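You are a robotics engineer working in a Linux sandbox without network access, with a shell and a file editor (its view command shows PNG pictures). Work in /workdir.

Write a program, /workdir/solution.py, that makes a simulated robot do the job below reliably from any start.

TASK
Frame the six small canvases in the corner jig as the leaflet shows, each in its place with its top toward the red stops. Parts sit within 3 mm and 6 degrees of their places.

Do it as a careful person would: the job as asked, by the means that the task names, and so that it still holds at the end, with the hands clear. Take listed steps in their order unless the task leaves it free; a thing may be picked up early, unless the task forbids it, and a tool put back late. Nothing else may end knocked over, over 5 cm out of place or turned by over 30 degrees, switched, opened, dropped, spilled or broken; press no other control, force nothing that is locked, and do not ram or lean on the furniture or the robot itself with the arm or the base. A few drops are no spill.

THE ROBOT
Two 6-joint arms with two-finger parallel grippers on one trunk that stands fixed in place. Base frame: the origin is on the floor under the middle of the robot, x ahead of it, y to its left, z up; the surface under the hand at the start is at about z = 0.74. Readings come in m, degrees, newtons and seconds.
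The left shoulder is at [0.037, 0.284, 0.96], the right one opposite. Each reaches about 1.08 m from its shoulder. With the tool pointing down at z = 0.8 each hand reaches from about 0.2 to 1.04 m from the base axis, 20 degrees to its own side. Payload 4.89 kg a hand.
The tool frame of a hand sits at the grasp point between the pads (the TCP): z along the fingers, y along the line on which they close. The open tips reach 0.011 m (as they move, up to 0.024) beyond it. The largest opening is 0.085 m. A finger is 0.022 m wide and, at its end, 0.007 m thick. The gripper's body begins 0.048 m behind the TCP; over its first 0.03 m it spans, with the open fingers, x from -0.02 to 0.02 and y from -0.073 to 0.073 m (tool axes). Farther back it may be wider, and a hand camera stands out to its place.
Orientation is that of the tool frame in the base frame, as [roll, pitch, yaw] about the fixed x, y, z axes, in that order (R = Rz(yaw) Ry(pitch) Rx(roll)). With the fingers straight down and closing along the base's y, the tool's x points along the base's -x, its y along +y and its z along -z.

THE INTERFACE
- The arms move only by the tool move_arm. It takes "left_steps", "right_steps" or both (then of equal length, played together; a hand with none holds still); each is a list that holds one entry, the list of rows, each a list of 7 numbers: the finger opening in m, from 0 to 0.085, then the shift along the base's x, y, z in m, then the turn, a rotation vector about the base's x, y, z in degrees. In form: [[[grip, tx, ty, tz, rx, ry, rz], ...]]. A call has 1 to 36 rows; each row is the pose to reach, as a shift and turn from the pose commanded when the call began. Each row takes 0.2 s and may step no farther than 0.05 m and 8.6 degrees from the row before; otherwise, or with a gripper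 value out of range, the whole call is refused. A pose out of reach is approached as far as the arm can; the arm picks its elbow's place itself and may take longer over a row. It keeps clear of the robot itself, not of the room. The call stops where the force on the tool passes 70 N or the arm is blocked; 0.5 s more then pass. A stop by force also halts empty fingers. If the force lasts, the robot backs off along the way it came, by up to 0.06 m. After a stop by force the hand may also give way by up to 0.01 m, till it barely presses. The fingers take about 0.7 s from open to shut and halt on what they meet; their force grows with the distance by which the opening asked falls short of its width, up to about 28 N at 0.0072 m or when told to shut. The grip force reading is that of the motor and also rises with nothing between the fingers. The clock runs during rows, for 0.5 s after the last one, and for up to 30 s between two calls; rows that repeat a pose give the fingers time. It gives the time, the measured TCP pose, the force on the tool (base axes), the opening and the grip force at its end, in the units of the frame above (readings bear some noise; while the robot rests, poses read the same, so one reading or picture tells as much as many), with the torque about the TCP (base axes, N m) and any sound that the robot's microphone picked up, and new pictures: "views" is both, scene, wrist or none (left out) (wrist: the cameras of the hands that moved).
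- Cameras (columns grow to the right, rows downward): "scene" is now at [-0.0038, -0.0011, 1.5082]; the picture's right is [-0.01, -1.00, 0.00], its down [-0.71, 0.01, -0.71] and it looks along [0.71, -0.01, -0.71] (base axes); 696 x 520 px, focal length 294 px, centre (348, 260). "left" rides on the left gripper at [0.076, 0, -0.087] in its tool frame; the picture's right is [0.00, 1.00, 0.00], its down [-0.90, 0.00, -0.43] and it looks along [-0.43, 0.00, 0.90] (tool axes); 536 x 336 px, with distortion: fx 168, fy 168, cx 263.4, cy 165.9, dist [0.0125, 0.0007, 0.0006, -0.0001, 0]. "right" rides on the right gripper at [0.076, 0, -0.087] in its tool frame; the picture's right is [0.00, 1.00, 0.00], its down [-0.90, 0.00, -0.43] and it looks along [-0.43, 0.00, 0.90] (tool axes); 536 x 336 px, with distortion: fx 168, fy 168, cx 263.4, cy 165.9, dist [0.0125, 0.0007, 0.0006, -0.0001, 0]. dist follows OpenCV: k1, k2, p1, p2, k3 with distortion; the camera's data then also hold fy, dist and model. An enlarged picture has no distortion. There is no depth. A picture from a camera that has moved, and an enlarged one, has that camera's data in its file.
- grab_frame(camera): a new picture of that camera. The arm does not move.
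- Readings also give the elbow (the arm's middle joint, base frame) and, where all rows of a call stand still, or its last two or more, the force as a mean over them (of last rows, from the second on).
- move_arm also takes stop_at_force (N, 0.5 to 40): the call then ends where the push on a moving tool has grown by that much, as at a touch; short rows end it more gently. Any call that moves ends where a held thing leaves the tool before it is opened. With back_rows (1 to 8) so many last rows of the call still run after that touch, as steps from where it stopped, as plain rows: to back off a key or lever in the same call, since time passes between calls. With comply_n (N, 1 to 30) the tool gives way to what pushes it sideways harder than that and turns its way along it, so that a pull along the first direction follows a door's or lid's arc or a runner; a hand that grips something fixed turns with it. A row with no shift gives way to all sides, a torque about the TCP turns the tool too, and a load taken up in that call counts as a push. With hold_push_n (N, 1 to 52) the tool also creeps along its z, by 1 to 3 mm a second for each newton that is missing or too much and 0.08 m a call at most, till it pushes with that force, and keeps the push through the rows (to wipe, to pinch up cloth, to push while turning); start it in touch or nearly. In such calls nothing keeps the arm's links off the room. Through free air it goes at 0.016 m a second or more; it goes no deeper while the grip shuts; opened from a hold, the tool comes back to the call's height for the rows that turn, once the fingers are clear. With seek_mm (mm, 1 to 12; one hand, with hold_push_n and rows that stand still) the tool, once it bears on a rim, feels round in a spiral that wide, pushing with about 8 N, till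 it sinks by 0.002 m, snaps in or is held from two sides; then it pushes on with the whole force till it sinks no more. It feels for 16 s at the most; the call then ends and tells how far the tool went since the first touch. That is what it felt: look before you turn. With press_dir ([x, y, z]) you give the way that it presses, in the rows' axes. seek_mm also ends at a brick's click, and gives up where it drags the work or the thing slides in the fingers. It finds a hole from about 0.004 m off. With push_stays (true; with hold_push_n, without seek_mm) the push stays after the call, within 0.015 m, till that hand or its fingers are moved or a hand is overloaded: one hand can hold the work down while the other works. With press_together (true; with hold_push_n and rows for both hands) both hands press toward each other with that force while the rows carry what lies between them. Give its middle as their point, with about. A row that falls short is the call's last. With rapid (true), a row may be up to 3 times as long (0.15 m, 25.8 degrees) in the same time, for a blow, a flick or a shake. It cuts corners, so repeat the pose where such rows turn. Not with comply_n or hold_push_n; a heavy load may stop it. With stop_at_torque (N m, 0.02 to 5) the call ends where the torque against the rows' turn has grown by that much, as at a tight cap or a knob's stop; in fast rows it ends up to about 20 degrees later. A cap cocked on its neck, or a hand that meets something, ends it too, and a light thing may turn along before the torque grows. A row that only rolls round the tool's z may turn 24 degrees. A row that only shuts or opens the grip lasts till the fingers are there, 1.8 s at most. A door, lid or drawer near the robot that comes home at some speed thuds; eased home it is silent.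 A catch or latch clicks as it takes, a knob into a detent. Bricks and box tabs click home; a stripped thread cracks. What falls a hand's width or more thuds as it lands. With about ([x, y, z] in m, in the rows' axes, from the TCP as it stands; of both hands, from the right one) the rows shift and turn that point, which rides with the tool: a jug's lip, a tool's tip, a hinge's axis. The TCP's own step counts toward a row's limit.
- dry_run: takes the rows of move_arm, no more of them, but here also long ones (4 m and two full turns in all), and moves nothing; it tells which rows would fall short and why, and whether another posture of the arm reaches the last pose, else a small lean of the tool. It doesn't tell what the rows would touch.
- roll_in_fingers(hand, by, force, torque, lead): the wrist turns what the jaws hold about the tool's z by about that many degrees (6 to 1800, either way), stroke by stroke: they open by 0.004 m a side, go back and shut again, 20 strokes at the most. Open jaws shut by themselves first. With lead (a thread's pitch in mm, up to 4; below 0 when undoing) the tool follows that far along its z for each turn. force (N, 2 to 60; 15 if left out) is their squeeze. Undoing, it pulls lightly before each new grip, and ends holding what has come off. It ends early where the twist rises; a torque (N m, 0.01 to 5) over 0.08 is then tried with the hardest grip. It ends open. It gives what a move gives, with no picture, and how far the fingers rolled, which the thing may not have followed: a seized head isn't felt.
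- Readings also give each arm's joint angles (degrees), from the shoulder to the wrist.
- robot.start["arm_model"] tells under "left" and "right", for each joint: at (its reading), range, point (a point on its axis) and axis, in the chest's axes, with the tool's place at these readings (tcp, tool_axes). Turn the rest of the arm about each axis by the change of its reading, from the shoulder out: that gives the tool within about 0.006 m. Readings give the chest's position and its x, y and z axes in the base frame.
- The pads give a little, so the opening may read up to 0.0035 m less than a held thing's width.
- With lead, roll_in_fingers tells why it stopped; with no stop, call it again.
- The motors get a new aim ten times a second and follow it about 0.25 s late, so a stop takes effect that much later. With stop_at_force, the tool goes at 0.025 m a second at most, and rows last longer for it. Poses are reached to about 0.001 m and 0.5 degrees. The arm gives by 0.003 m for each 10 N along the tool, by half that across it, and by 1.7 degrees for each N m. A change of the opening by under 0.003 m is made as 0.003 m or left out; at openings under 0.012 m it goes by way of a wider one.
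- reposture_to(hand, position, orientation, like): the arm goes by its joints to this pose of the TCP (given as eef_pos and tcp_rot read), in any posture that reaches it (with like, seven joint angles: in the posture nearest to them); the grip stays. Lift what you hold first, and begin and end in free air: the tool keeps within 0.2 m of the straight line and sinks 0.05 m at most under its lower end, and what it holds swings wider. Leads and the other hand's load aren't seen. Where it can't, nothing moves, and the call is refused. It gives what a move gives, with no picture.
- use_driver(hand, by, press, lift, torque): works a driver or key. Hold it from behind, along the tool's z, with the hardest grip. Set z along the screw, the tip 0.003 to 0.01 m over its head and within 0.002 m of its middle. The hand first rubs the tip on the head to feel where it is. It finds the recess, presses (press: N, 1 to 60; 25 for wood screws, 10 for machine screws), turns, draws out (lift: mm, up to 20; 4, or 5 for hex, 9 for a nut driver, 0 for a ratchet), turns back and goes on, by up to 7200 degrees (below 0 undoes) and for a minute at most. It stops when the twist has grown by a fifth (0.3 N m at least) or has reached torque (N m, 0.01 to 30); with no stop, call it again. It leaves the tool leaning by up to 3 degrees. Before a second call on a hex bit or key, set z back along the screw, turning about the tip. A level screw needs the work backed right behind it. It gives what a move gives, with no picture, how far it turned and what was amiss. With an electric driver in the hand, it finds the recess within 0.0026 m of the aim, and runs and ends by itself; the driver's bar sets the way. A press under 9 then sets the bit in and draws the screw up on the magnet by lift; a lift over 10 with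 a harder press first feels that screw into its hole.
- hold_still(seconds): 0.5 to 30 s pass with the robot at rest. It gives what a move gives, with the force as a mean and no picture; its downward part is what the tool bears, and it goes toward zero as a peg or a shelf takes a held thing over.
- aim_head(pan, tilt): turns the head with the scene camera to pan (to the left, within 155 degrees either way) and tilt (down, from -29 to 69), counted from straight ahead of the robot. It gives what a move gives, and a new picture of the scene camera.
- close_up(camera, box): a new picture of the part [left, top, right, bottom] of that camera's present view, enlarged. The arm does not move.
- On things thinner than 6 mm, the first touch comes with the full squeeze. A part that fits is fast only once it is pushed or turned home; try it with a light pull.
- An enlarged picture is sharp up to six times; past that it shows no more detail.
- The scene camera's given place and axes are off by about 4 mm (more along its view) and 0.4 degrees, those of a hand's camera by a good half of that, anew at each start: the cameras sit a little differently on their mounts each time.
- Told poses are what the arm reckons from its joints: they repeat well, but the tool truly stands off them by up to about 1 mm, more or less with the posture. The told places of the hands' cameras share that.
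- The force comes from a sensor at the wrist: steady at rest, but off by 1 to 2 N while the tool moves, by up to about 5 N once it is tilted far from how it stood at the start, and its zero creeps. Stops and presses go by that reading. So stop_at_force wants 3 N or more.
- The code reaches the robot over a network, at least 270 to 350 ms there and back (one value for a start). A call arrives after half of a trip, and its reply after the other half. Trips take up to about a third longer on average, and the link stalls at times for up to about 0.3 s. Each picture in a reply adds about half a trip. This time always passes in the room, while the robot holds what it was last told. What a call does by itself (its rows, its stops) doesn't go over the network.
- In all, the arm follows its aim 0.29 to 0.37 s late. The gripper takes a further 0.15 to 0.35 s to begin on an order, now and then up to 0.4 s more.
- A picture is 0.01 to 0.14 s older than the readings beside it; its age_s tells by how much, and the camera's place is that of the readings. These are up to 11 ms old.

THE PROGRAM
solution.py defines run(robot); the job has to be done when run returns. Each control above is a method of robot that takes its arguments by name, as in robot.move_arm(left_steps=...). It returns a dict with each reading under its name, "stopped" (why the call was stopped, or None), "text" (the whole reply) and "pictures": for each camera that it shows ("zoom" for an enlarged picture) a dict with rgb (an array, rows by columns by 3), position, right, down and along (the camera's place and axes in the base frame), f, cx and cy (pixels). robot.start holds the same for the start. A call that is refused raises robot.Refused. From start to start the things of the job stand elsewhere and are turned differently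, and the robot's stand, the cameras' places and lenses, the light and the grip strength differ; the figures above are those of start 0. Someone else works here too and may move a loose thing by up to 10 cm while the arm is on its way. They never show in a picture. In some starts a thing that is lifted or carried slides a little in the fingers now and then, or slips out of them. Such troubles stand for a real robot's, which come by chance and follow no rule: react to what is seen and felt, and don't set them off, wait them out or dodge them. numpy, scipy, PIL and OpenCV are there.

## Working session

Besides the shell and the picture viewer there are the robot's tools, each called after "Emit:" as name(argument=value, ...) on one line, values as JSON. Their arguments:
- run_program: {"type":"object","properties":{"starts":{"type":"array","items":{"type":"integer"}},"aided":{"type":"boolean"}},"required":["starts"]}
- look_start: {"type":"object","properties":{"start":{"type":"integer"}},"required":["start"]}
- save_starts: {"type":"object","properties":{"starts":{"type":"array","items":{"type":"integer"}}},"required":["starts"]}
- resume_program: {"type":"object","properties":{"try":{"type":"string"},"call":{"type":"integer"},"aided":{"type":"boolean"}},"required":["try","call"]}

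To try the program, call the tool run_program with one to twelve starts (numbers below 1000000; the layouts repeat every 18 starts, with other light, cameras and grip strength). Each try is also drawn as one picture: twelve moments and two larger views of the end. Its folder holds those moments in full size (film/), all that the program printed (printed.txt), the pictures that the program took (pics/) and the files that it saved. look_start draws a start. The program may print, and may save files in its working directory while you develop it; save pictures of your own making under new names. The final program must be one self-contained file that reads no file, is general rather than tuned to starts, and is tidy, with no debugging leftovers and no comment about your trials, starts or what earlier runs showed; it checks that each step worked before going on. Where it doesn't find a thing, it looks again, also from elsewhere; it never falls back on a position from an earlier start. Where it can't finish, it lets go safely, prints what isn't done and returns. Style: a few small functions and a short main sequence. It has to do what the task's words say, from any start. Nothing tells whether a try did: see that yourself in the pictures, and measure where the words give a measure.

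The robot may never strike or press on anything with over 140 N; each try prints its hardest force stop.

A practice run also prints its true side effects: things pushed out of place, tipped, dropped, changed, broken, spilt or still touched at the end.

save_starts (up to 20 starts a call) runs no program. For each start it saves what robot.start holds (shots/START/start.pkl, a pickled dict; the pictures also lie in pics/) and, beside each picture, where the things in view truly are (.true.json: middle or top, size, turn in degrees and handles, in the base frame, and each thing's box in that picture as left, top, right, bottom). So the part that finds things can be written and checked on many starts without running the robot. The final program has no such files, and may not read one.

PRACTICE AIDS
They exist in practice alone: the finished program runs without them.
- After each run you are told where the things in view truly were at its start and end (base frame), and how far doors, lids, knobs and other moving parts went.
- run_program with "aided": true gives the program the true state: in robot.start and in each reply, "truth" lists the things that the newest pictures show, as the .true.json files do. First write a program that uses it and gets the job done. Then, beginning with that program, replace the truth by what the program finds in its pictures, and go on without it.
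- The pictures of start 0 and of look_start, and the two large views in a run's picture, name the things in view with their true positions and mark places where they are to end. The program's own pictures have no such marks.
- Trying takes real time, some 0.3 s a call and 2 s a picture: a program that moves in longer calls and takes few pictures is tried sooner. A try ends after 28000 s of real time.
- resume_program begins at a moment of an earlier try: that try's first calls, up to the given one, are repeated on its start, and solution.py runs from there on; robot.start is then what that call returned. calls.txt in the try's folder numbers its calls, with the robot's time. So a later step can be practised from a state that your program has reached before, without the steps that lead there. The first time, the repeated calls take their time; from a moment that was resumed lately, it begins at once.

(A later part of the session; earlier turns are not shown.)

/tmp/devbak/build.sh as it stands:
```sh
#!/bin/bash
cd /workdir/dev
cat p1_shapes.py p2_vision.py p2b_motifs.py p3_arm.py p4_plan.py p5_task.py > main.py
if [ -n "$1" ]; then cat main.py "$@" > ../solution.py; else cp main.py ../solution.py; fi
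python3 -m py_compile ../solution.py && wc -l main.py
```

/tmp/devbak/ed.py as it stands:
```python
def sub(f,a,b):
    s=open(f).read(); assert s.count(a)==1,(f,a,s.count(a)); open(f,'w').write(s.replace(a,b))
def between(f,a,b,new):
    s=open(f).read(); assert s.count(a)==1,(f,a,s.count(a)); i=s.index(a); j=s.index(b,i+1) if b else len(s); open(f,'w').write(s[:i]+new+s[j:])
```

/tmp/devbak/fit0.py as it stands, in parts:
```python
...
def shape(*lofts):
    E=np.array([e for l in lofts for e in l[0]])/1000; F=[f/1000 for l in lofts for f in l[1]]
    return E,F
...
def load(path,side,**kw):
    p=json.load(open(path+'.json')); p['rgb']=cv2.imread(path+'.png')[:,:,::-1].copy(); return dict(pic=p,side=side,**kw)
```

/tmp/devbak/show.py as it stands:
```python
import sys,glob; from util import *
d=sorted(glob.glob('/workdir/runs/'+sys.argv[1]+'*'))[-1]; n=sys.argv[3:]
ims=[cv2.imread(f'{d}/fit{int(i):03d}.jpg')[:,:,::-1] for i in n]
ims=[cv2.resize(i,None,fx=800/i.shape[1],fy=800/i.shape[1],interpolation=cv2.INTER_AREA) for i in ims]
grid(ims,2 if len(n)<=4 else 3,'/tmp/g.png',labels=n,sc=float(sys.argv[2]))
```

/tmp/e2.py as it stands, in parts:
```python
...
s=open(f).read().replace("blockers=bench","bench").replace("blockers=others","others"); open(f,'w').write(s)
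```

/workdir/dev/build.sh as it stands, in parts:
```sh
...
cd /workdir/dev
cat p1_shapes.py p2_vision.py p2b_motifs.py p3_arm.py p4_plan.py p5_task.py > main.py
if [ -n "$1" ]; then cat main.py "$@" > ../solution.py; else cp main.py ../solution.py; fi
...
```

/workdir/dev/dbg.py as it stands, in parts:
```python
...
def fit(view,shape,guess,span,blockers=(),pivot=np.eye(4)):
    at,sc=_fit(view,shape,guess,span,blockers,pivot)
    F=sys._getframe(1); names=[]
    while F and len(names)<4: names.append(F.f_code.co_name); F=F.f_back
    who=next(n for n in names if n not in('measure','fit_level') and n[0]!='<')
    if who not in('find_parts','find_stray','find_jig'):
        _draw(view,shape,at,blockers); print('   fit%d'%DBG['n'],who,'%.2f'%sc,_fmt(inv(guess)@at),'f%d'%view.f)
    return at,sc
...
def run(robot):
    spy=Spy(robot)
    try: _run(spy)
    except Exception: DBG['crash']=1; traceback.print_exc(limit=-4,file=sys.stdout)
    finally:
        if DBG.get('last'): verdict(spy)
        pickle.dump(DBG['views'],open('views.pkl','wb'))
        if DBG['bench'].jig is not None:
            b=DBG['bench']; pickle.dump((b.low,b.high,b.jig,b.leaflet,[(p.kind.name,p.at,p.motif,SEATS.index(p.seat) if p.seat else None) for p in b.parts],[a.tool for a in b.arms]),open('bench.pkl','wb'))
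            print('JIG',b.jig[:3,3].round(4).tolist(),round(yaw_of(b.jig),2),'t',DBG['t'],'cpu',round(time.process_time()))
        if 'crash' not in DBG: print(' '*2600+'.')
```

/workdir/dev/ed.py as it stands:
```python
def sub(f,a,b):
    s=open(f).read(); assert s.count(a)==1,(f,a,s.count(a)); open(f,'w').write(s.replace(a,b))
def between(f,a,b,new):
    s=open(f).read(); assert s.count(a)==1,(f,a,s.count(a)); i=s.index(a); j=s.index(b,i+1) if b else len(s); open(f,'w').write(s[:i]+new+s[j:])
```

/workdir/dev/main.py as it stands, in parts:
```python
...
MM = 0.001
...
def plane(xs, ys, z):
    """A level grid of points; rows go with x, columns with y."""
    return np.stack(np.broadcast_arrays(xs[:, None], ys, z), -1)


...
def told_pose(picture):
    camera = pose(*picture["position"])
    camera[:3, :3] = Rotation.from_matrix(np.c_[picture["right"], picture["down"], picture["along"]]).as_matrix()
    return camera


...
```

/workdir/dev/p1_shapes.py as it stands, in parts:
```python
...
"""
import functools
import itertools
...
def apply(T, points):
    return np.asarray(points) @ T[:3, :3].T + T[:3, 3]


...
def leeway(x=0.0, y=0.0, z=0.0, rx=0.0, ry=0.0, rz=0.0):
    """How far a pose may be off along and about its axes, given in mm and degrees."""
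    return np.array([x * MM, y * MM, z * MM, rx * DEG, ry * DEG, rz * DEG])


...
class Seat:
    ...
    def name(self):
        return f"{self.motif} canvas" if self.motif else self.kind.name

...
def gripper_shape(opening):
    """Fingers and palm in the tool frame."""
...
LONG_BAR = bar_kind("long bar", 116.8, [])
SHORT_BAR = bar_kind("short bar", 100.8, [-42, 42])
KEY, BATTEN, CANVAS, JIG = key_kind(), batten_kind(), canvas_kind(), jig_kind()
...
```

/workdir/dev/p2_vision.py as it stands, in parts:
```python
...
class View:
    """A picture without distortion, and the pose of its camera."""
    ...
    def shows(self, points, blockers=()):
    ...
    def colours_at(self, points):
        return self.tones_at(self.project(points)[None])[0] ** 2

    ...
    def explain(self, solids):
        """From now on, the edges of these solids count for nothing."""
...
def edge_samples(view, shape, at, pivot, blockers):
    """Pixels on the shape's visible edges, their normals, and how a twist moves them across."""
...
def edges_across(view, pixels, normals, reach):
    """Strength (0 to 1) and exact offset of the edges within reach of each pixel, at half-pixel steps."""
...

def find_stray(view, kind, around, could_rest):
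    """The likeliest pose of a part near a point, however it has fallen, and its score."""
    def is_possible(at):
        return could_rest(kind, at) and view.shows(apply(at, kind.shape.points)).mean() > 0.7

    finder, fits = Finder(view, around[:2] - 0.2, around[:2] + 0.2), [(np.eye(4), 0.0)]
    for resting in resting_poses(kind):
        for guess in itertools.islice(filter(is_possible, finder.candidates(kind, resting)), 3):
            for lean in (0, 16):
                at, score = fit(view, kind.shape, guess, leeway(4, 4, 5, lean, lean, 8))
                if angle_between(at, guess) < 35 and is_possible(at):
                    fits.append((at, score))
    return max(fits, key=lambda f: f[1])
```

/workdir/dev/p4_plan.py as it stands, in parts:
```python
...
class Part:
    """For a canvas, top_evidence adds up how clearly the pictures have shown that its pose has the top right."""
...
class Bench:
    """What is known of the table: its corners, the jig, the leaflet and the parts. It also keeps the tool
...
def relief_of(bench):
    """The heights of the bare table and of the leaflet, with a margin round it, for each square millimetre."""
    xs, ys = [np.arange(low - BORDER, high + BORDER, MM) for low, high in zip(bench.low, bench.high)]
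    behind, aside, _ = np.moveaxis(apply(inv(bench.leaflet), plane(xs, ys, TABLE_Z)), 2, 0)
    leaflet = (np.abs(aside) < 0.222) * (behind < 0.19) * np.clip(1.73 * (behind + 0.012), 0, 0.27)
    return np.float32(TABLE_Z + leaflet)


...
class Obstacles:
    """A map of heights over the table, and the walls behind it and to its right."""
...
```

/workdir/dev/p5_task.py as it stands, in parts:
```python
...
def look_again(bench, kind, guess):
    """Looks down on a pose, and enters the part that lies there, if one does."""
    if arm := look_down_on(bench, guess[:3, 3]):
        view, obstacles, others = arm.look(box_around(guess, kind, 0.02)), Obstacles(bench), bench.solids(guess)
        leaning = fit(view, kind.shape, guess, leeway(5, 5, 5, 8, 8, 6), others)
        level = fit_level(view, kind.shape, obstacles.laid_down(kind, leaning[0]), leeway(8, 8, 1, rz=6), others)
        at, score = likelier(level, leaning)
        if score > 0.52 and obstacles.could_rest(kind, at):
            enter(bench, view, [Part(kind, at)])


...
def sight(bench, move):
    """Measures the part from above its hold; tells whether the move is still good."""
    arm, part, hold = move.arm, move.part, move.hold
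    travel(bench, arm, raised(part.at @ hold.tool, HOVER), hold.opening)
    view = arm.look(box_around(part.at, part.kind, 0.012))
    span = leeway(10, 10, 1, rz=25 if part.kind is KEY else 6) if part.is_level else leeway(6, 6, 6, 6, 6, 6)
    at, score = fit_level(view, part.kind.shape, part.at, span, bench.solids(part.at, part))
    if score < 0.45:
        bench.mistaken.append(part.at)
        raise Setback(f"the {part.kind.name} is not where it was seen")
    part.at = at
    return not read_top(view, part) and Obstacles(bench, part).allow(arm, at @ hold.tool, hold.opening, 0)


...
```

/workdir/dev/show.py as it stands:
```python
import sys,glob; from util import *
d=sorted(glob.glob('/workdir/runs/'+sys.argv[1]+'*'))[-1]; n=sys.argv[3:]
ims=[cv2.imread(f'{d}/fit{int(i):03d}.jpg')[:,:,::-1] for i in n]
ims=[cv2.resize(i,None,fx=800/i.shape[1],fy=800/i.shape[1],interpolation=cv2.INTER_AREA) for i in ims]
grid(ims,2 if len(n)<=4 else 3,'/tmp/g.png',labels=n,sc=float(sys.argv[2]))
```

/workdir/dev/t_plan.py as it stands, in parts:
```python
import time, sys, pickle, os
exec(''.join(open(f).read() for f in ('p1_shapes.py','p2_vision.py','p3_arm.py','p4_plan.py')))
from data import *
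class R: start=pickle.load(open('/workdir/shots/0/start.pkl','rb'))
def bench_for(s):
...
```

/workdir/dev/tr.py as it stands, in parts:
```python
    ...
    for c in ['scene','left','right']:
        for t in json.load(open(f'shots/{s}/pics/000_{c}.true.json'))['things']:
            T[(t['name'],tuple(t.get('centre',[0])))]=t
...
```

```bash
cd /workdir/dev; sed -i "s/print(' '\*2600+'.')/print('.'*0)/" dbg.py; grep -n "2600" dbg.py; sed -n 1,45p /workdir/runs/032_start34/printed.txt | cut -c1-170; tail -3 /workdir/runs/032_start34/printed.txt | cut -c1-200
```

```text
   fit1 calibrate 0.62 [-1.5 1.0 -2.3|-0.0 -0.0 0.0] f360
   fit2 check_hand_camera 0.51 [-2.0 15.2 -0.6|0.0 0.0 0.4] f221
   fit3 calibrate 0.49 [2.8 1.1 0.6|0.1 0.0 -0.1] f356
   fit4 check_hand_camera 0.43 [0.6 -0.9 0.6|0.0 0.0 -0.2] f222
   fit5 calibrate 0.63 [-0.6 -13.7 1.9|-0.6 -0.0 -0.4] f1054
   fit6 set_up 0.81 [-20.8 44.4 0.0|0.0 0.0 -2.3] f304
   stock 15 missing ['long bar'] 0.1
   fit7 STRAY long bar 0.41 at [0.864, -0.016, 0.788] around [0.77, -0.11] truth [0.639, -0.063, 0.764] off [234.  47.  32.] yaw -90.0/-101 tilt 47/48
   fit8 look_again 0.37 [0.5 1.6 3.3|-15.5 -3.5 -2.8] f303
   fit9 look_again 0.24 [4.5 -0.5 7.1|0.0 -4.2 0.0] f303
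   fit10 STRAY long bar 0.37 at [0.88, -0.036, 0.767] around [0.78, -0.06] truth [0.639, -0.063, 0.764] off [243.  28.  15.] yaw -90.0/85 tilt 47/8
   fit11 look_again 0.31 [1.7 0.1 0.2|8.2 -3.3 3.0] f266
   fit12 look_again 0.19 [-2.7 -6.9 0.0|0.0 0.0 2.8] f266
   fit13 STRAY long bar 0.37 at [0.874, -0.019, 0.753] around [0.78, -0.21] truth [0.639, -0.063, 0.764] off [241.  44.  -0.] yaw -90.0/84 tilt 47/29
   fit14 look_again 0.49 [3.2 -11.6 -3.8|4.5 0.3 2.9] f278
   fit15 look_again 0.19 [-2.5 -10.5 0.0|-0.0 0.0 0.4] f278
   fit16 STRAY long bar 0.41 at [0.647, -0.063, 0.755] around [0.63, -0.06] truth [0.639, -0.063, 0.764] off [ 0.  0. -0.] yaw -90.0/89 tilt 47/42
   fit17 look_again 0.38 [0.0 -0.6 -0.3|-4.8 -0.1 -0.1] f278
   fit18 look_again 0.26 [-4.4 -0.1 8.6|-0.0 -0.1 0.0] f278
   fit19 STRAY long bar 0.61 at [0.881, 0.019, 0.777] around [0.93, -0.06] truth [0.639, -0.063, 0.764] off [252.  82.  20.] yaw -90.0/-90 tilt 47/56
   fit20 look_again 0.53 [-1.3 7.4 -5.3|-9.9 0.6 6.6] f295
   fit21 look_again 0.27 [-8.6 0.0 5.2|0.0 0.1 -0.0] f295
   fit22 STRAY long bar 0.42 at [0.648, -0.062, 0.753] around [0.63, -0.21] truth [0.639, -0.063, 0.764] off [ 1.  1. -2.] yaw -90.0/89 tilt 47/42
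   fit23 look_again 0.37 [-0.7 -1.0 1.2|-4.2 0.1 0.1] f275
   fit24 look_again 0.25 [-10.1 -0.2 8.5|-0.0 -0.3 0.0] f275
   fit25 STRAY long bar 0.37 at [1.065, -0.409, 0.75] around [0.93, -0.21] truth [0.715, -0.305, 0.752] off [ 356. -104.    8.] yaw -3.0/90 tilt 0/26
   fit26 look_again 0.18 [-2.2 -3.0 6.8|8.9 9.1 -2.6] f289
   fit27 look_again 0.13 [-3.2 -2.8 0.1|-0.0 0.0 3.7] f289
   fit28 STRAY long bar 0.35 at [0.881, 0.118, 0.746] around [0.78, 0.09] truth [0.639, -0.063, 0.764] off [248. 181.  -7.] yaw -90.0/89 tilt 47/30
   fit29 look_again 0.19 [-4.2 -2.6 -0.7|15.9 3.5 -5.6] f232
   fit30 look_again 0.13 [-0.5 0.0 2.8|-0.0 1.2 0.0] f232
   fit31 STRAY long bar 0.41 at [0.647, -0.064, 0.754] around [0.63, 0.09] truth [0.639, -0.063, 0.764] off [ 0. -1. -1.] yaw -90.0/89 tilt 47/42
   fit32 look_again 0.38 [1.0 -1.1 0.1|-5.7 0.1 -0.1] f277
   fit33 look_again 0.24 [-9.3 -0.4 8.6|-0.0 -0.3 0.0] f277
   fit34 STRAY long bar 0.61 at [0.803, -0.525, 0.758] around [0.78, -0.36] truth [0.715, -0.305, 0.752] off [  88. -228.   15.] yaw -3.0/-1 tilt 0/43
   fit35 look_again 0.59 [-0.1 -0.2 1.8|2.2 -0.2 -2.0] f300
   fit36 look_again 0.24 [-10.6 -0.1 9.9|-0.0 1.5 0.0] f300
   ENTER long bar in  leaning truth [0.715, -0.305, 0.752] off [  88. -229.   16.] yaw -3.0/-2 tilt 0/45
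t467 #83 long bar right from [0.715, -0.305] w 10 lean 0 skew 0 cant 0 to [0.079, 0.0]  
   fit37 sight 0.73 [-0.8 0.0 0.7|0.0 0.0 -0.0] f202
   #88 guard 6 z 0.7761 [-0.2, -0.3, -0.1]  
   jaws 10.0 asked 0.0 F 40.9
   fit38 measure_hold 0.60 [-0.2 0.6 -0.9|0.4 0.4 -0.3] f176
   fit39 measure_hold 0.64 [-0.2 0.7 -1.8|0.8 -0.6 -0.2] f176
   fit40 measure_seat 0.51 [-0.3 1.0 -0.1|0.0 0.0 0.0] f176
VERDICT [('long bar', [0.639, -0.063, 0.764], -90.0), ('short bar', [0.705, 0.139, 0.752], -4.0), ('short bar', [0.715, -0.371, 0.752], 0.0), ('bow tie key', [0.603, -0.243, 0.747], 73.0)] worst 1.2
JIG [0.7656, -0.1056, 0.7489] -0.27 t 1323.6 cpu 513
                                                                                                                                                                                                        
```

```bash
cd /workdir/dev; python3 show.py 032_start34 0.6 17 19 35 23
```

```text
(no output)
```

View /tmp/g.png

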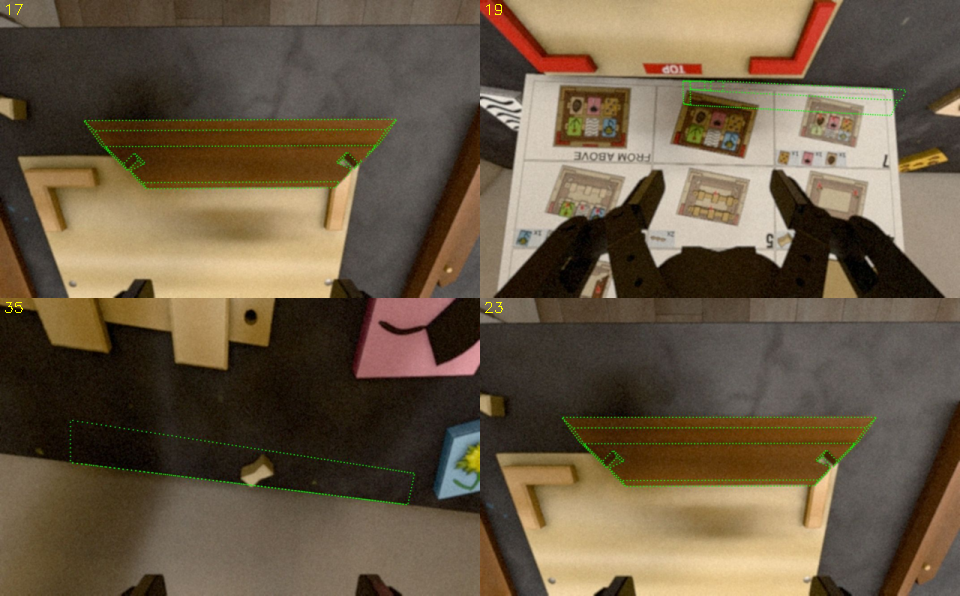

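```bash
cd /workdir/dev; cat > t_col.py <<'E'
import glob,json,numpy as np,cv2,collections
np.set_printoptions(suppress=True,precision=2,linewidth=160)
R=collections.defaultdict(list)
for f in glob.glob('/workdir/shots/*/pics/*.true.json'):
    img=cv2.imread(f.replace('.true.json','.png'))[:,:,::-1].astype(float)+4; T=json.load(open(f)); C=json.load(open(f.replace('.true','')))
    T=T if isinstance(T,list) else T.get('things') or list(T.values())[0]
    def col(p):
        d=np.array(p)-C['position']; z=d@C['along']; x,y=d@C['right']/z*C['f']+C['cx'],d@C['down']/z*C['f']+C['cy']
        if 3<x<img.shape[1]-3 and 3<y<img.shape[0]-3:
            c=np.median(img[int(y)-1:int(y)+2,int(x)-1:int(x)+2].reshape(-1,3),0); return [c[0]/c[1],c[0]/c[2],c[0]]
    for t in T:
        for k,dz in(('bar',-.004),('batten',.008),('key',.007)):
            if k in t['name'] and 'centre' in t and (c:=col(np.array(t['centre'])+[0,0,dz])): R[k].append(c)
    for k,p in(('table',(.59,-.1,.74)),('table',(.6,.05,.74)),('plate',(.77,-.13,.749)),('wall',(.8,-.66,.85))):
        if c:=col(p): R[k].append(c)
for k,v in R.items(): print(k,len(v)); print(np.percentile(v,[2,10,25,50,75,90,98],axis=0).T)
E
python3 t_col.py; ls /workdir/shots | wc -l
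```

```text
bar 200
[[  1.35   1.46   1.55   1.67   1.78   1.96   2.24]
 [  1.64   1.98   2.47   3.2    4.81   7.62  11.77]
 [ 42.98  60.    79.75  97.   115.   133.2  167.04]]
key 180
[[  1.06   1.11   1.15   1.2    1.29   1.41   1.95]
 [  1.26   1.36   1.46   1.64   2.06   2.52   5.36]
 [ 16.32  46.8   90.75 154.5  219.25 244.1  259.  ]]
batten 89
[[  1.07   1.17   1.21   1.25   1.32   1.37   1.47]
 [  1.32   1.52   1.68   1.86   2.24   2.92   4.01]
 [113.32 127.8  150.   192.   228.   251.2  259.  ]]
table 108
[[  1.06   1.08   1.13   1.2    1.35   1.64   2.17]
 [  0.94   1.06   1.19   1.54   1.85   2.59   6.96]
 [ 29.14  38.7   54.75  76.   131.5  209.   238.72]]
plate 54
[[  1.05   1.11   1.18   1.24   1.27   1.32   1.41]
 [  1.1    1.2    1.64   1.87   1.97   2.1    2.32]
 [ 48.06  57.9  166.5  189.   224.   244.   258.94]]
wall 36
[[  1.14   1.17   1.19   1.22   1.25   1.26   1.46]
 [  1.34   1.4    1.49   1.56   1.63   1.73   2.04]
 [ 55.5   90.5   98.   113.   120.75 135.   141.2 ]]
18
```

```bash
cd /workdir/dev; cat > t_stray.py <<'E'
import time, sys, pickle, glob
exec(''.join(open(f).read() for f in ('p1_shapes.py','p2_vision.py','p3_arm.py','p4_plan.py')))
class R: start=pickle.load(open('/workdir/shots/0/start.pkl','rb'))
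K={k.name:k for k in (LONG_BAR,SHORT_BAR,KEY,BATTEN,CANVAS,JIG)}
def parts_score(view,shape,at):
    pts=apply(at,shape.points); seen=view.shows(pts,[(shape,at)]); px,n,_=edge_samples(view,shape,at,at,())
    if len(px)<12: return 0,0
    st,off=edges_across(view,px,n,4); s=(st*np.exp(-.5*(off/.7)**2)).max(1); L=np.abs(shape.tangents[seen,0])>.9
    return s[L].mean(),s[~L].mean()
for d in [x for a in sys.argv[1:] for x in sorted(glob.glob('/workdir/runs/'+a+'*'))]:
    V=pickle.load(open(d+'/views.pkl','rb')); low,high,jig,lf,P,_=pickle.load(open(d+'/bench.pkl','rb'))
    for v in V[:14]:
        b=Bench(R); b.low,b.high,b.jig,b.leaflet=low,high,jig,lf; b.relief=relief_of(b); b.parts=[Part(K[n],a) for n,a in v['solids'] if n!='jig']
        view=View(dict(rgb=v['rgb'],f=v['f'],cx=v['centre'][0]+.5,cy=v['centre'][1]+.5),v['camera']); view.blockers=[(gripper_shape(.085),v['tool'])]
        view.explain([(K[n].shape,a) for n,a in v['solids']]); kind=K[v['kind']]; t0=time.time()
        at,sc=find_stray(view,kind,v['around'],Obstacles(b).could_rest)
        c=apply(at,(kind.shape.corners.min(0)+kind.shape.corners.max(0))/2)
        T=[t for t in v['truth'] if 'centre' in t and kind.name.split()[0] in t['name'] and kind.name.split()[-1] in t['name']]
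        e=min([np.linalg.norm(c-t['centre']) for t in T],default=9); a,bb=parts_score(view,kind.shape,at)
        print(d[-11:],v['n'],kind.name[:7],'TRUE' if e<.015 else 'no','%.2f %.2f %.2f geo %.2f'%(sc,a,bb,(a*bb)**.5),'t%.0f'%(time.time()-t0),flush=True)
E
export OMP_NUM_THREADS=1; (timeout 560 python3 t_stray.py 032 025 027_start27 > /tmp/a.txt &  timeout 560 python3 t_stray.py 027_start2[13] 027_start3[18] > /tmp/b.txt; wait); cat /tmp/a.txt /tmp/b.txt | awk '{k=$3" "($4=="TRUE"||$5=="TRUE"?"T":"F"); n=NF; a[k]=a[k]" "$(n-5)"/"$(n-1)} END{for(k in a) print k":"a[k]}'; cat /tmp/a.txt /tmp/b.txt | awk '{print $3,$NF}' | sort | uniq -c | tr '\n' ';'
```

```text
bow F: 0.33/0.29 0.41/0.44 0.44/0.41 0.56/0.56 0.26/0.24 0.56/0.50 0.26/0.24 0.49/0.53 0.39/0.37 0.51/0.48 0.27/0.27 0.61/0.61 0.37/0.37 0.28/0.39 0.34/0.33 0.32/0.36 0.38/0.28 0.38/0.33 0.44/0.43 0.23/0.12 0.38/0.33 0.41/0.36 0.50/0.31 0.34/0.30 0.50/0.48 0.30/0.26 0.57/0.46 0.43/0.41 0.34/0.34 0.29/0.26 0.35/0.35 0.45/0.34 0.26/0.23 0.38/0.37 0.39/0.35 0.36/0.36 0.44/0.43 0.35/0.35 0.45/0.44 0.34/0.28 0.18/0.18 0.35/0.40 0.46/0.41 0.36/0.20
bow T: 0.65/0.68 0.62/0.55 0.61/0.59 0.54/0.57 0.67/0.70 0.52/0.18 0.63/0.59
canvas F: 0.34/0.34 0.57/0.58 0.32/0.19 0.74/0.76 0.64/0.48 0.75/0.78 0.35/0.19 0.28/0.18
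canvas T: 0.72/0.68 0.43/0.36 0.46/0.39
batten F: 0.59/0.59
batten T: 0.43/0.44
long F: 0.41/0.19 0.37/0.24 0.37/0.09 0.61/0.30 0.37/0.21 0.35/0.06 0.61/0.53 0.29/0.20 0.50/0.48 0.33/0.25 0.43/0.28
long T: 0.41/0.40 0.42/0.39 0.41/0.34 0.79/0.80 0.70/0.65 0.76/0.71 0.60/0.53 0.73/0.66 0.58/0.44
      1 batten t10;      1 batten t13;      2 bow t2;      2 bow t3;     16 bow t4;     23 bow t5;      5 bow t6;      1 bow t7;      2 bow t8;      3 canvas t4;      4 canvas t5;      3 canvas t6;      1 canvas t7;      5 long t10;      4 long t11;      6 long t12;      2 long t13;      2 long t14;      1 long t9;
```

```bash
cd /workdir/dev; cat > /tmp/e3.py <<'E'
from ed import *
f='p2_vision.py'
sub(f,"def find_stray(view",'''def credence(view, kind, at, score):
    """A fit's score; for a bar, whose dark wood may show few edges, it is weighed by how reddish that is."""
    core = apply(at, plane(np.arange(-60, 61, 8) * MM, np.array([-14, 5, 17]) * MM, 4 * MM).reshape(-1, 3))
    core = core[view.shows(core)]
    if kind not in (LONG_BAR, SHORT_BAR) or not len(core):
        return score
    (red, green, _), usual = view.colours_at(core).T, np.median(view.tone, (0, 1)) ** 2
    return score + 0.5 * (np.mean(red / green > 1.15 * usual[0] / usual[1]) - 0.6)


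def find_stray(view''')
sub(f,"fits.append((at, score))\n    return max","fits.append((at, credence(view, kind, at, score)))\n    return max")
f='p5_task.py'
sub(f,"if score > 0.52 and obstacles","if credence(view, kind, at, score) > 0.52 and obstacles")
sub(f,"    if score < 0.45:\n        bench.mistaken","    if score < (0.45 if part.is_level else 0.3):\n        bench.mistaken")
s=open('t_stray.py').read().replace("for v in V[:14]:","for v in [v for v in V if 'bar' in v['kind']][:16]:").replace("'%.2f %.2f %.2f geo %.2f'%(sc,a,bb,(a*bb)**.5)","'%.2f red %.2f'%(sc,credence(view,kind,at,0)/.5+.6),at[:3,3].round(2)"); open('t_stray.py','w').write(s)
E
PYTHONPATH=. python3 /tmp/e3.py; export OMP_NUM_THREADS=1; (timeout 560 python3 t_stray.py 032 025 023 > /tmp/a.txt &  timeout 560 python3 t_stray.py 027 > /tmp/b.txt; wait); cat /tmp/a.txt /tmp/b.txt
```

```text
032_start34 7 long ba no 0.25 red 0.45 [ 0.87 -0.03  0.75] t11
032_start34 10 long ba no 0.25 red 0.65 [ 0.85 -0.04  0.75] t9
032_start34 13 long ba no 0.28 red 0.42 [ 0.87 -0.02  0.75] t10
032_start34 16 long ba TRUE 0.61 red 1.00 [ 0.65 -0.06  0.75] t10
032_start34 19 long ba no 0.31 red 0.00 [0.88 0.02 0.78] t10
032_start34 22 long ba TRUE 0.62 red 1.00 [ 0.65 -0.06  0.75] t14
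032_start34 25 long ba no 0.13 red 0.27 [ 0.88 -0.12  0.76] t12
032_start34 28 long ba no 0.25 red 0.46 [0.88 0.03 0.75] t11
032_start34 31 long ba TRUE 0.61 red 1.00 [ 0.65 -0.06  0.75] t13
032_start34 34 long ba no 0.42 red 0.21 [ 0.8  -0.52  0.76] t12
032_start34 48 long ba no 0.21 red 0.46 [ 0.87 -0.13  0.78] t11
032_start34 51 long ba no 0.21 red 0.23 [ 0.88 -0.02  0.76] t9
032_start34 54 long ba no 0.35 red 0.98 [ 0.85 -0.12  0.77] t9
032_start34 55 long ba no 0.23 red 0.24 [ 0.87 -0.06  0.77] t9
032_start34 56 long ba no 0.28 red 0.75 [ 0.85 -0.06  0.77] t10
032_start34 59 long ba no 0.34 red 0.00 [0.88 0.03 0.78] t10
025_start20 10 long ba TRUE 0.81 red 0.65 [ 0.77 -0.15  0.75] t11
/023_start6 14 long ba TRUE 0.38 red 0.29 [ 0.64 -0.1   0.75] t9
/023_start9 10 long ba TRUE 0.56 red 0.50 [0.7  0.02 0.76] t8
027_start21 9 long ba TRUE 0.56 red 0.19 [ 0.8  -0.16  0.75] t13
027_start27 9 long ba TRUE 0.90 red 1.00 [ 0.75 -0.05  0.75] t10
027_start31 19 long ba TRUE 0.55 red 0.51 [ 0.8  -0.2   0.75] t11
027_start31 25 long ba TRUE 0.72 red 0.56 [ 0.75 -0.29  0.75] t11
027_start31 31 long ba TRUE 0.68 red 0.79 [ 0.74 -0.3   0.76] t11
027_start34 12 long ba no 0.60 red 1.00 [ 0.64 -0.08  0.77] t13
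027_start34 13 long ba TRUE 0.63 red 1.00 [ 0.65 -0.06  0.75] t12
027_start34 16 long ba TRUE 0.61 red 1.00 [ 0.65 -0.06  0.75] t12
027_start34 17 long ba no 0.27 red 0.54 [0.86 0.02 0.79] t11
027_start34 18 long ba no 0.20 red 0.35 [ 0.88 -0.01  0.76] t10
027_start34 20 long ba TRUE 0.61 red 1.00 [ 0.64 -0.06  0.76] t11
027_start34 22 long ba no 0.26 red 0.38 [0.87 0.04 0.76] t9
027_start34 23 long ba no 0.20 red 0.15 [ 0.58 -0.44  0.76] t10
027_start34 24 long ba no 0.28 red 0.48 [ 0.87 -0.07  0.76] t10
027_start34 25 long ba no 0.36 red 0.12 [ 0.82 -0.52  0.76] t10
027_start34 26 long ba no 0.23 red 0.29 [ 0.87 -0.08  0.77] t11
027_start34 27 long ba no 0.21 red 0.00 [0.87 0.01 0.77] t11
027_start34 28 long ba no 0.41 red 0.97 [0.71 0.15 0.75] t10
027_start34 29 long ba no 0.35 red 0.85 [ 1.03 -0.32  0.77] t10
027_start34 30 long ba no 0.39 red 1.00 [0.78 0.05 0.76] t9
027_start34 31 long ba no 0.15 red 0.00 [ 0.68 -0.54  0.75] t8
```

```bash
cd /workdir/dev; cat > t_red.py <<'E'
import time, sys, pickle, glob
exec(''.join(open(f).read() for f in ('p1_shapes.py','p2_vision.py','p3_arm.py','p4_plan.py')))
np.set_printoptions(suppress=True,precision=2)
K={k.name:k for k in (LONG_BAR,SHORT_BAR,KEY,BATTEN,CANVAS,JIG)}
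for d in sorted(glob.glob('/workdir/runs/02[357]*')):
    V=pickle.load(open(d+'/views.pkl','rb')); low,high,jig,lf,P,_=pickle.load(open(d+'/bench.pkl','rb'))
    for v in V[:2]:
        view=View(dict(rgb=v['rgb'],f=v['f'],cx=v['centre'][0]+.5,cy=v['centre'][1]+.5),v['camera']); view.blockers=[(gripper_shape(.085),v['tool'])]
        def col(P):
            P=P[view.shows(P)]
            if len(P)<5: return '-'
            c=view.colours_at(P); return '%.2f/%.2f(%d)'%(np.median(c[:,0]/c[:,1]),np.median(c[:,0]/c[:,2]),np.median(c[:,0]))
        u=np.median(view.tone,(0,1))**2
        print(d[-11:],'med %.2f'%(u[0]/u[1]),'plate',col(apply(jig,plane(np.arange(-.04,.04,.01),np.arange(-.06,.06,.01),0).reshape(-1,3))),'bars',[col(apply(a,plane(np.arange(-60,61,8)*MM,np.array([-14,5,17])*MM,4*MM).reshape(-1,3))) for n,a in v['solids'] if 'bar' in n])
E
python3 t_red.py
```

```text
/023_start6 med 1.27 plate 1.20/1.74(220) bars ['1.52/2.25(132)', '1.75/4.29(74)', '1.71/4.34(89)']
/023_start9 med 1.23 plate 1.21/1.85(156) bars ['1.69/3.96(85)', '1.63/3.58(94)', '1.86/4.85(63)']
025_start20 med 1.25 plate 1.18/1.50(232) bars ['-', '-', '-']
025_start20 med 1.17 plate 1.21/1.63(206) bars ['-', '1.90/7.77(64)', '1.33/1.56(143)', '-']
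027_start21 med 1.43 plate 1.21/1.73(208) bars ['-', '1.78/6.23(77)', '-']
027_start21 med 1.25 plate 1.24/2.00(208) bars ['-', '-', '1.69/4.82(99)', '1.67/3.96(96)']
027_start23 med 1.36 plate 1.27/1.93(151) bars ['1.76/3.73(88)', '1.36/1.63(110)', '1.95/7.51(55)', '1.56/2.65(101)']
027_start23 med 1.54 plate 1.25/1.78(168) bars ['1.84/5.23(73)', '1.34/1.68(118)', '1.89/8.12(69)', '0.87/1.99(176)']
027_start27 med 1.30 plate 1.34/2.76(108) bars ['1.78/4.45(78)', '1.73/4.56(88)', '2.08/6.86(49)']
027_start27 med 1.30 plate 1.24/1.79(212) bars ['-', '1.81/5.07(70)', '1.65/2.99(116)', '1.35/1.64(140)']
027_start31 med 1.24 plate 1.19/1.47(213) bars ['-', '-', '-']
027_start31 med 1.37 plate 1.21/1.56(229) bars ['1.42/1.73(128)', '2.04/7.62(55)', '-']
027_start34 med 1.32 plate 1.19/1.76(184) bars ['1.67/4.42(72)', '1.66/4.55(77)', '1.86/6.79(51)']
027_start34 med 1.23 plate 1.18/1.72(192) bars ['1.65/3.60(85)', '1.65/4.04(81)', '1.77/4.15(65)']
027_start38 med 1.11 plate - bars ['-', '-', '-']
027_start38 med 1.11 plate - bars ['-', '-', '-']
```

```bash
cd /workdir/dev; cat > /tmp/e4.py <<'E'
from ed import *
f='p2_vision.py'
between(f,"def credence(view","def find_stray(view",'''def credence(view, kind, at, score):
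    """A fit's score. Any long edge is much like a bar's sides, and its dark wood may show few edges,
    so for a bar its ends and its colour count as well."""
    if kind not in (LONG_BAR, SHORT_BAR):
        return score
    ends, crosswise = copy.copy(kind.shape), np.abs(kind.shape.tangents[:, 0]) < 0.9
    ends.points, ends.tangents = ends.points[crosswise], ends.tangents[crosswise]
    core = plane(np.arange(-60, 61, 8), np.array([-14, 5, 17]), 4).reshape(-1, 3) * MM
    red, green, blue = view.colours_at(apply(at, core)).T
    return (score * fit(view, ends, at, leeway(0.2))[1]) ** 0.5 + 0.22 * np.mean((red > 1.45 * green) & (red > 2.5 * blue))


''')
sub('p1_shapes.py',"import functools","import copy\nimport functools")
s=open('t_stray.py').read().replace("credence(view,kind,at,0)/.5+.6","credence(view,kind,at,0)/.22"); open('t_stray.py','w').write(s)
s=open('dbg.py').read().replace("'find_stray','find_jig')","'find_stray','find_jig','credence')"); open('dbg.py','w').write(s)
E
PYTHONPATH=. python3 /tmp/e4.py; export OMP_NUM_THREADS=1; (timeout 560 python3 t_stray.py 032 025 023 > /tmp/a.txt &  timeout 560 python3 t_stray.py 027 > /tmp/b.txt; wait); cat /tmp/a.txt /tmp/b.txt | awk '{a[$5]=a[$5]" "$6"/"$8} END{for(k in a) print k":"a[k]}'; ./build.sh dbg.py
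```

```text
no: 0.32/0.44 0.38/0.23 0.30/0.35 0.42/0.00 0.26/0.23 0.33/0.15 0.54/0.04 0.28/0.38 0.46/0.00 0.31/0.42 0.32/0.44 0.28/0.85 0.52/0.00 0.36/0.23 0.31/0.33 0.36/0.21 0.35/0.00 0.34/0.00 0.54/0.02 0.29/0.00 0.39/0.08 0.26/0.54 0.36/0.71 0.39/0.35 0.30/0.00
TRUE: 0.63/1.00 0.60/1.00 0.55/1.00 0.84/0.10 0.59/0.12 0.76/0.38 0.89/0.58 0.84/0.94 0.63/0.02 0.74/0.46 0.58/0.75 0.55/1.00 0.66/1.00 0.60/1.00 0.54/1.00
1494 main.py
```

Emit:
resume_program(try="027_start34", call=92, aided=true)

```text
start 34: the program ran to its end; ended at 1387 s after 295 calls; force stops 0; side effects: none; picture: runs/033_start34/film.png
truly, at the start (base frame, m): long frame bar middle [0.597, -0.043, 0.752], turned -85.0 degrees; short frame bar middle [0.705, 0.139, 0.752], turned -4.0 degrees; long frame bar middle [0.715, -0.305, 0.752], turned -3.0 degrees; short frame bar middle [0.715, -0.371, 0.752], turned 0.0 degrees; bow tie key middle [0.603, -0.243, 0.747], turned 73.0 degrees; bow tie key middle [0.806, -0.554, 0.747], turned 48.0 degrees; bow tie key middle [0.682, 0.329, 0.747], turned -66.0 degrees; bow tie key middle [0.597, 0.289, 0.747], turned 157.0 degrees; mounting batten middle [0.722, 0.436, 0.748], turned -153.0 degrees; mounting batten middle [0.693, -0.452, 0.748], turned 2.0 degrees; dandelion canvas middle [0.982, -0.511, 0.751], turned 30.0 degrees; zebra canvas middle [0.946, -0.339, 0.748], turned -102.0 degrees; ladybird canvas middle [0.788, 0.274, 0.751], turned 73.0 degrees; leopard canvas middle [1.073, 0.365, 0.748], turned 60.0 degrees; ginkgo canvas middle [0.881, -0.434, 0.748], turned -79.0 degrees; knot canvas middle [0.913, 0.269, 0.75], turned -7.0 degrees
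truly, at the end (base frame, m): long frame bar middle [0.623, -0.063, 0.762], turned -90.0 degrees; short frame bar middle [0.705, 0.139, 0.752], turned -4.0 degrees; long frame bar middle [0.747, -0.305, 0.762], turned 12.0 degrees; short frame bar middle [0.715, -0.371, 0.752], turned 0.0 degrees; bow tie key middle [0.603, -0.243, 0.747], turned 73.0 degrees; bow tie key middle [0.806, -0.554, 0.747], turned 48.0 degrees; bow tie key middle [0.682, 0.329, 0.747], turned -66.0 degrees; bow tie key middle [0.597, 0.289, 0.747], turned 157.0 degrees; mounting batten middle [0.722, 0.436, 0.748], turned -153.0 degrees; mounting batten middle [0.693, -0.452, 0.748], turned 2.0 degrees; dandelion canvas middle [0.982, -0.511, 0.751], turned 30.0 degrees; zebra canvas middle [0.946, -0.339, 0.748], turned -102.0 degrees; ladybird canvas middle [0.788, 0.274, 0.751], turned 73.0 degrees; leopard canvas middle [1.073, 0.365, 0.748], turned 60.0 degrees; ginkgo canvas middle [0.881, -0.434, 0.748], turned -79.0 degrees; knot canvas middle [0.913, 0.269, 0.75], turned -7.0 degrees
ar 0.27 at [0.639, 0.554, 0.76] around [0.63, 0.39] truth [0.623, -0.063, 0.762] off [ 20. 625.   6.] yaw -90.0/-32 tilt 90/48
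   fit95 STRAY long bar 0.25 at [1.1, 0.438, 0.758] around [0.93, 0.39] truth [0.623, -0.063, 0.762] off [482. 501.   7.] yaw -90.0/91 tilt 90/25
   fit96 STRAY long bar 0.59 at [1.1, 0.589, 0.744] around [1.08, 0.39] truth [0.623, -0.063, 0.762] off [484. 652.  -8.] yaw -90.0/91 tilt 90/38
   fit97 look_again 0.08 [-2.5 -2.1 2.9|3.5 6.5 -2.6] f291
   fit98 look_again 0.19 [-0.7 -2.8 0.2|0.0 -0.0 -1.1] f291
   fit99 STRAY long bar 0.19 at [0.769, 0.615, 0.758] around [0.78, 0.54] truth [0.623, -0.063, 0.762] off [154. 680.   5.] yaw -90.0/-71 tilt 90/42
   fit100 STRAY long bar 0.23 at [0.695, 0.629, 0.754] around [0.63, 0.54] truth [0.623, -0.063, 0.762] off [ 64. 692.   1.] yaw -90.0/92 tilt 90/42
   fit101 STRAY long bar 0.35 at [0.73, 0.556, 0.768] around [0.93, 0.54] truth [0.623, -0.063, 0.762] off [ 99. 621.  14.] yaw -90.0/80 tilt 90/42
   fit102 STRAY long bar 0.62 at [1.089, 0.507, 0.753] around [1.08, 0.54] truth [0.623, -0.063, 0.762] off [473. 570.   1.] yaw -90.0/86 tilt 90/39
   fit103 look_again 0.47 [1.1 -0.7 4.0|3.6 0.3 1.3] f296
   fit104 look_again 0.05 [3.2 -8.5 0.1|0.0 -0.0 -7.3] f296
   ENTER long bar in  leaning truth [0.623, -0.063, 0.762] off [477. 571.   3.] yaw -90.0/87 tilt 90/42
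   SETBACK no long bar was found within reach
Setback: no long bar was found within reach
   stock 14 missing ['long bar', 'long bar'] 0.13
   fit105 look_again 0.68 [-0.5 0.1 -0.4|0.6 0.0 -0.0] f237
   fit106 look_again 0.66 [0.0 -0.2 0.1|-0.0 0.0 -0.0] f237
   ENTER long bar in  level truth [0.747, -0.305, 0.762] off [ 0. -1.  0.] yaw 12.0/-168 tilt 90/89
   fit107 look_again 0.63 [-1.7 1.2 0.6|1.7 0.1 -2.8] f293
   fit108 look_again 0.05 [10.4 -10.1 0.1|0.0 -0.0 -4.4] f293
   ENTER long bar in  leaning truth [0.623, -0.063, 0.762] off [476. 569.   4.] yaw -90.0/85 tilt 90/44
   SETBACK no long bar was found within reach
Setback: no long bar was found within reach
Not in the frame: long bar, long bar, short bar, short bar, bow tie key, bow tie key, bow tie key, bow tie key, batten, batten, dandelion canvas, zebra canvas, ladybird canvas, leopard canvas, ginkgo canvas, knot canvas
VERDICT [('long bar', [0.747, -0.305, 0.762], 12.0), ('long bar', [0.623, -0.063, 0.762], -90.0), ('short bar', [0.705, 0.139, 0.752], -4.0), ('short bar', [0.715, -0.371, 0.752], 0.0)] worst 0.0
JIG [0.7657, -0.1058, 0.7486] -0.36 t 1386.4 cpu 703
```

```bash
cd /workdir/dev; sed -i "s/print('.'\*0)/print(' '*2600+'.')/" dbg.py; sed -n 7,62p /workdir/runs/033_start34/printed.txt | grep -v STRAY | cut -c1-150
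```

```text
   stock 15 missing ['long bar'] 0.13
   fit11 look_again 0.38 [0.3 -0.7 0.2|-4.3 -0.1 -0.1] f277
   fit12 look_again 0.24 [-7.2 -0.1 8.6|-0.0 -0.2 0.0] f277
   ENTER long bar in  leaning truth [0.639, -0.063, 0.764] off [ 0.  0. -1.] yaw -90.0/89 tilt 47/46
t327 #36 long bar left from [0.648, -0.063] w 10 lean 0 skew 0 cant 0 to [-0.159, 0.036] STAGE PERCHED
   fit13 sight 0.67 [0.7 0.3 1.2|0.5 -0.1 0.1] f195
   #42 guard 6 z 0.7710 [0.0, -1.9, -0.9]  
   jaws 0.0 asked 0.0 F 32.7
   SETBACK the long bar was not gripped
Setback: the long bar was not gripped
   stock 15 missing ['long bar'] 0.13
   fit14 look_again 0.42 [-0.6 -0.7 -0.6|-2.6 0.2 0.2] f274
   fit15 look_again 0.25 [-0.9 0.2 8.5|-0.0 -0.2 0.0] f274
   ENTER long bar in  leaning truth [0.639, -0.063, 0.764] off [-0.  0. -1.] yaw -90.0/89 tilt 47/48
t373 #53 long bar left from [0.648, -0.063] w 10 lean -3 skew 0 cant 0 to [-0.159, 0.036] STAGE PERCHED
   fit16 sight 0.67 [0.2 0.7 0.3|2.4 -0.5 -0.3] f199
   #59 guard 6 z 0.7710 [0.2, -1.9, -0.8]  
   jaws 0.0 asked 0.0 F 30.3
   SETBACK the long bar was not gripped
Setback: the long bar was not gripped
   stock 15 missing ['long bar'] 0.13
   fit17 look_again 0.45 [-1.7 2.8 6.8|-29.6 -0.2 -0.7] f274
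   fit18 look_again 0.68 [1.1 0.0 4.6|-0.0 0.0 -0.0] f274
   ENTER long bar in  level truth [0.623, -0.063, 0.762] off [ 0. -0. -0.] yaw -90.0/89 tilt 90/89
t419 #70 long bar right from [0.714, -0.305] w 10 lean 0 skew 0 cant 0 to [0.079, 0.0]  
   fit19 sight 0.71 [-1.1 -0.1 1.0|0.0 0.0 0.1] f202
   #75 guard 6 z 0.7768 [0.3, -0.1, 0.0]  
   jaws 10.0 asked 0.0 F 40.3
   #79 guard None z 0.8114 [0.3, -0.1, -0.8]  the held thing left the tool; the comma 
   SETBACK the right arm did not arrive: stopped in row 6 (right hand): the held thing left the tool; the commanded pose is now the measured one
Setback: the right arm did not arrive: stopped in row 6 (right hand): the held thing left the tool; the commanded pose is now the measured one
   stock 14 missing ['long bar', 'long bar'] 0.13
   fit20 look_again 0.18 [-2.7 -11.2 -0.2|5.1 0.7 8.4] f238
   fit21 look_again 0.29 [-5.4 5.5 -0.2|-0.0 0.0 6.2] f238
   fit22 look_again 0.62 [0.4 -0.1 0.2|-0.6 0.0 0.6] f274
   fit23 look_again 0.60 [-0.6 -0.0 -0.2|0.0 0.0 0.0] f274
   ENTER long bar in  level truth [0.623, -0.063, 0.762] off [ 0. -0.  0.] yaw -90.0/89 tilt 90/90
   fit25 look_again 0.46 [-3.8 9.6 1.9|33.5 3.4 -5.7] f230
   fit26 look_again 0.42 [2.3 0.2 -8.5|0.0 -0.5 -0.0] f230
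   fit28 look_again 0.48 [0.7 5.7 -9.3|0.1 2.5 -1.9] f234
   fit29 look_again 0.38 [0.9 -2.2 -0.4|-0.0 -0.0 -0.0] f234
   fit31 look_again 0.50 [0.5 -1.1 3.4|6.7 -0.8 0.5] f229
   fit32 look_again 0.35 [-4.4 -8.0 0.1|-0.0 -0.0 -0.3] f229
   fit34 look_again 0.46 [1.3 5.7 11.8|-29.8 2.3 6.0] f230
   fit35 look_again 0.56 [-1.3 -0.6 -3.8|0.0 0.2 -0.0] f230
   ENTER long bar in  level truth [0.747, -0.305, 0.762] off [ 0. -0.  1.] yaw 12.0/-167 tilt 90/89
   SETBACK no long bar was found within reach
Setback: no long bar was found within reach
```

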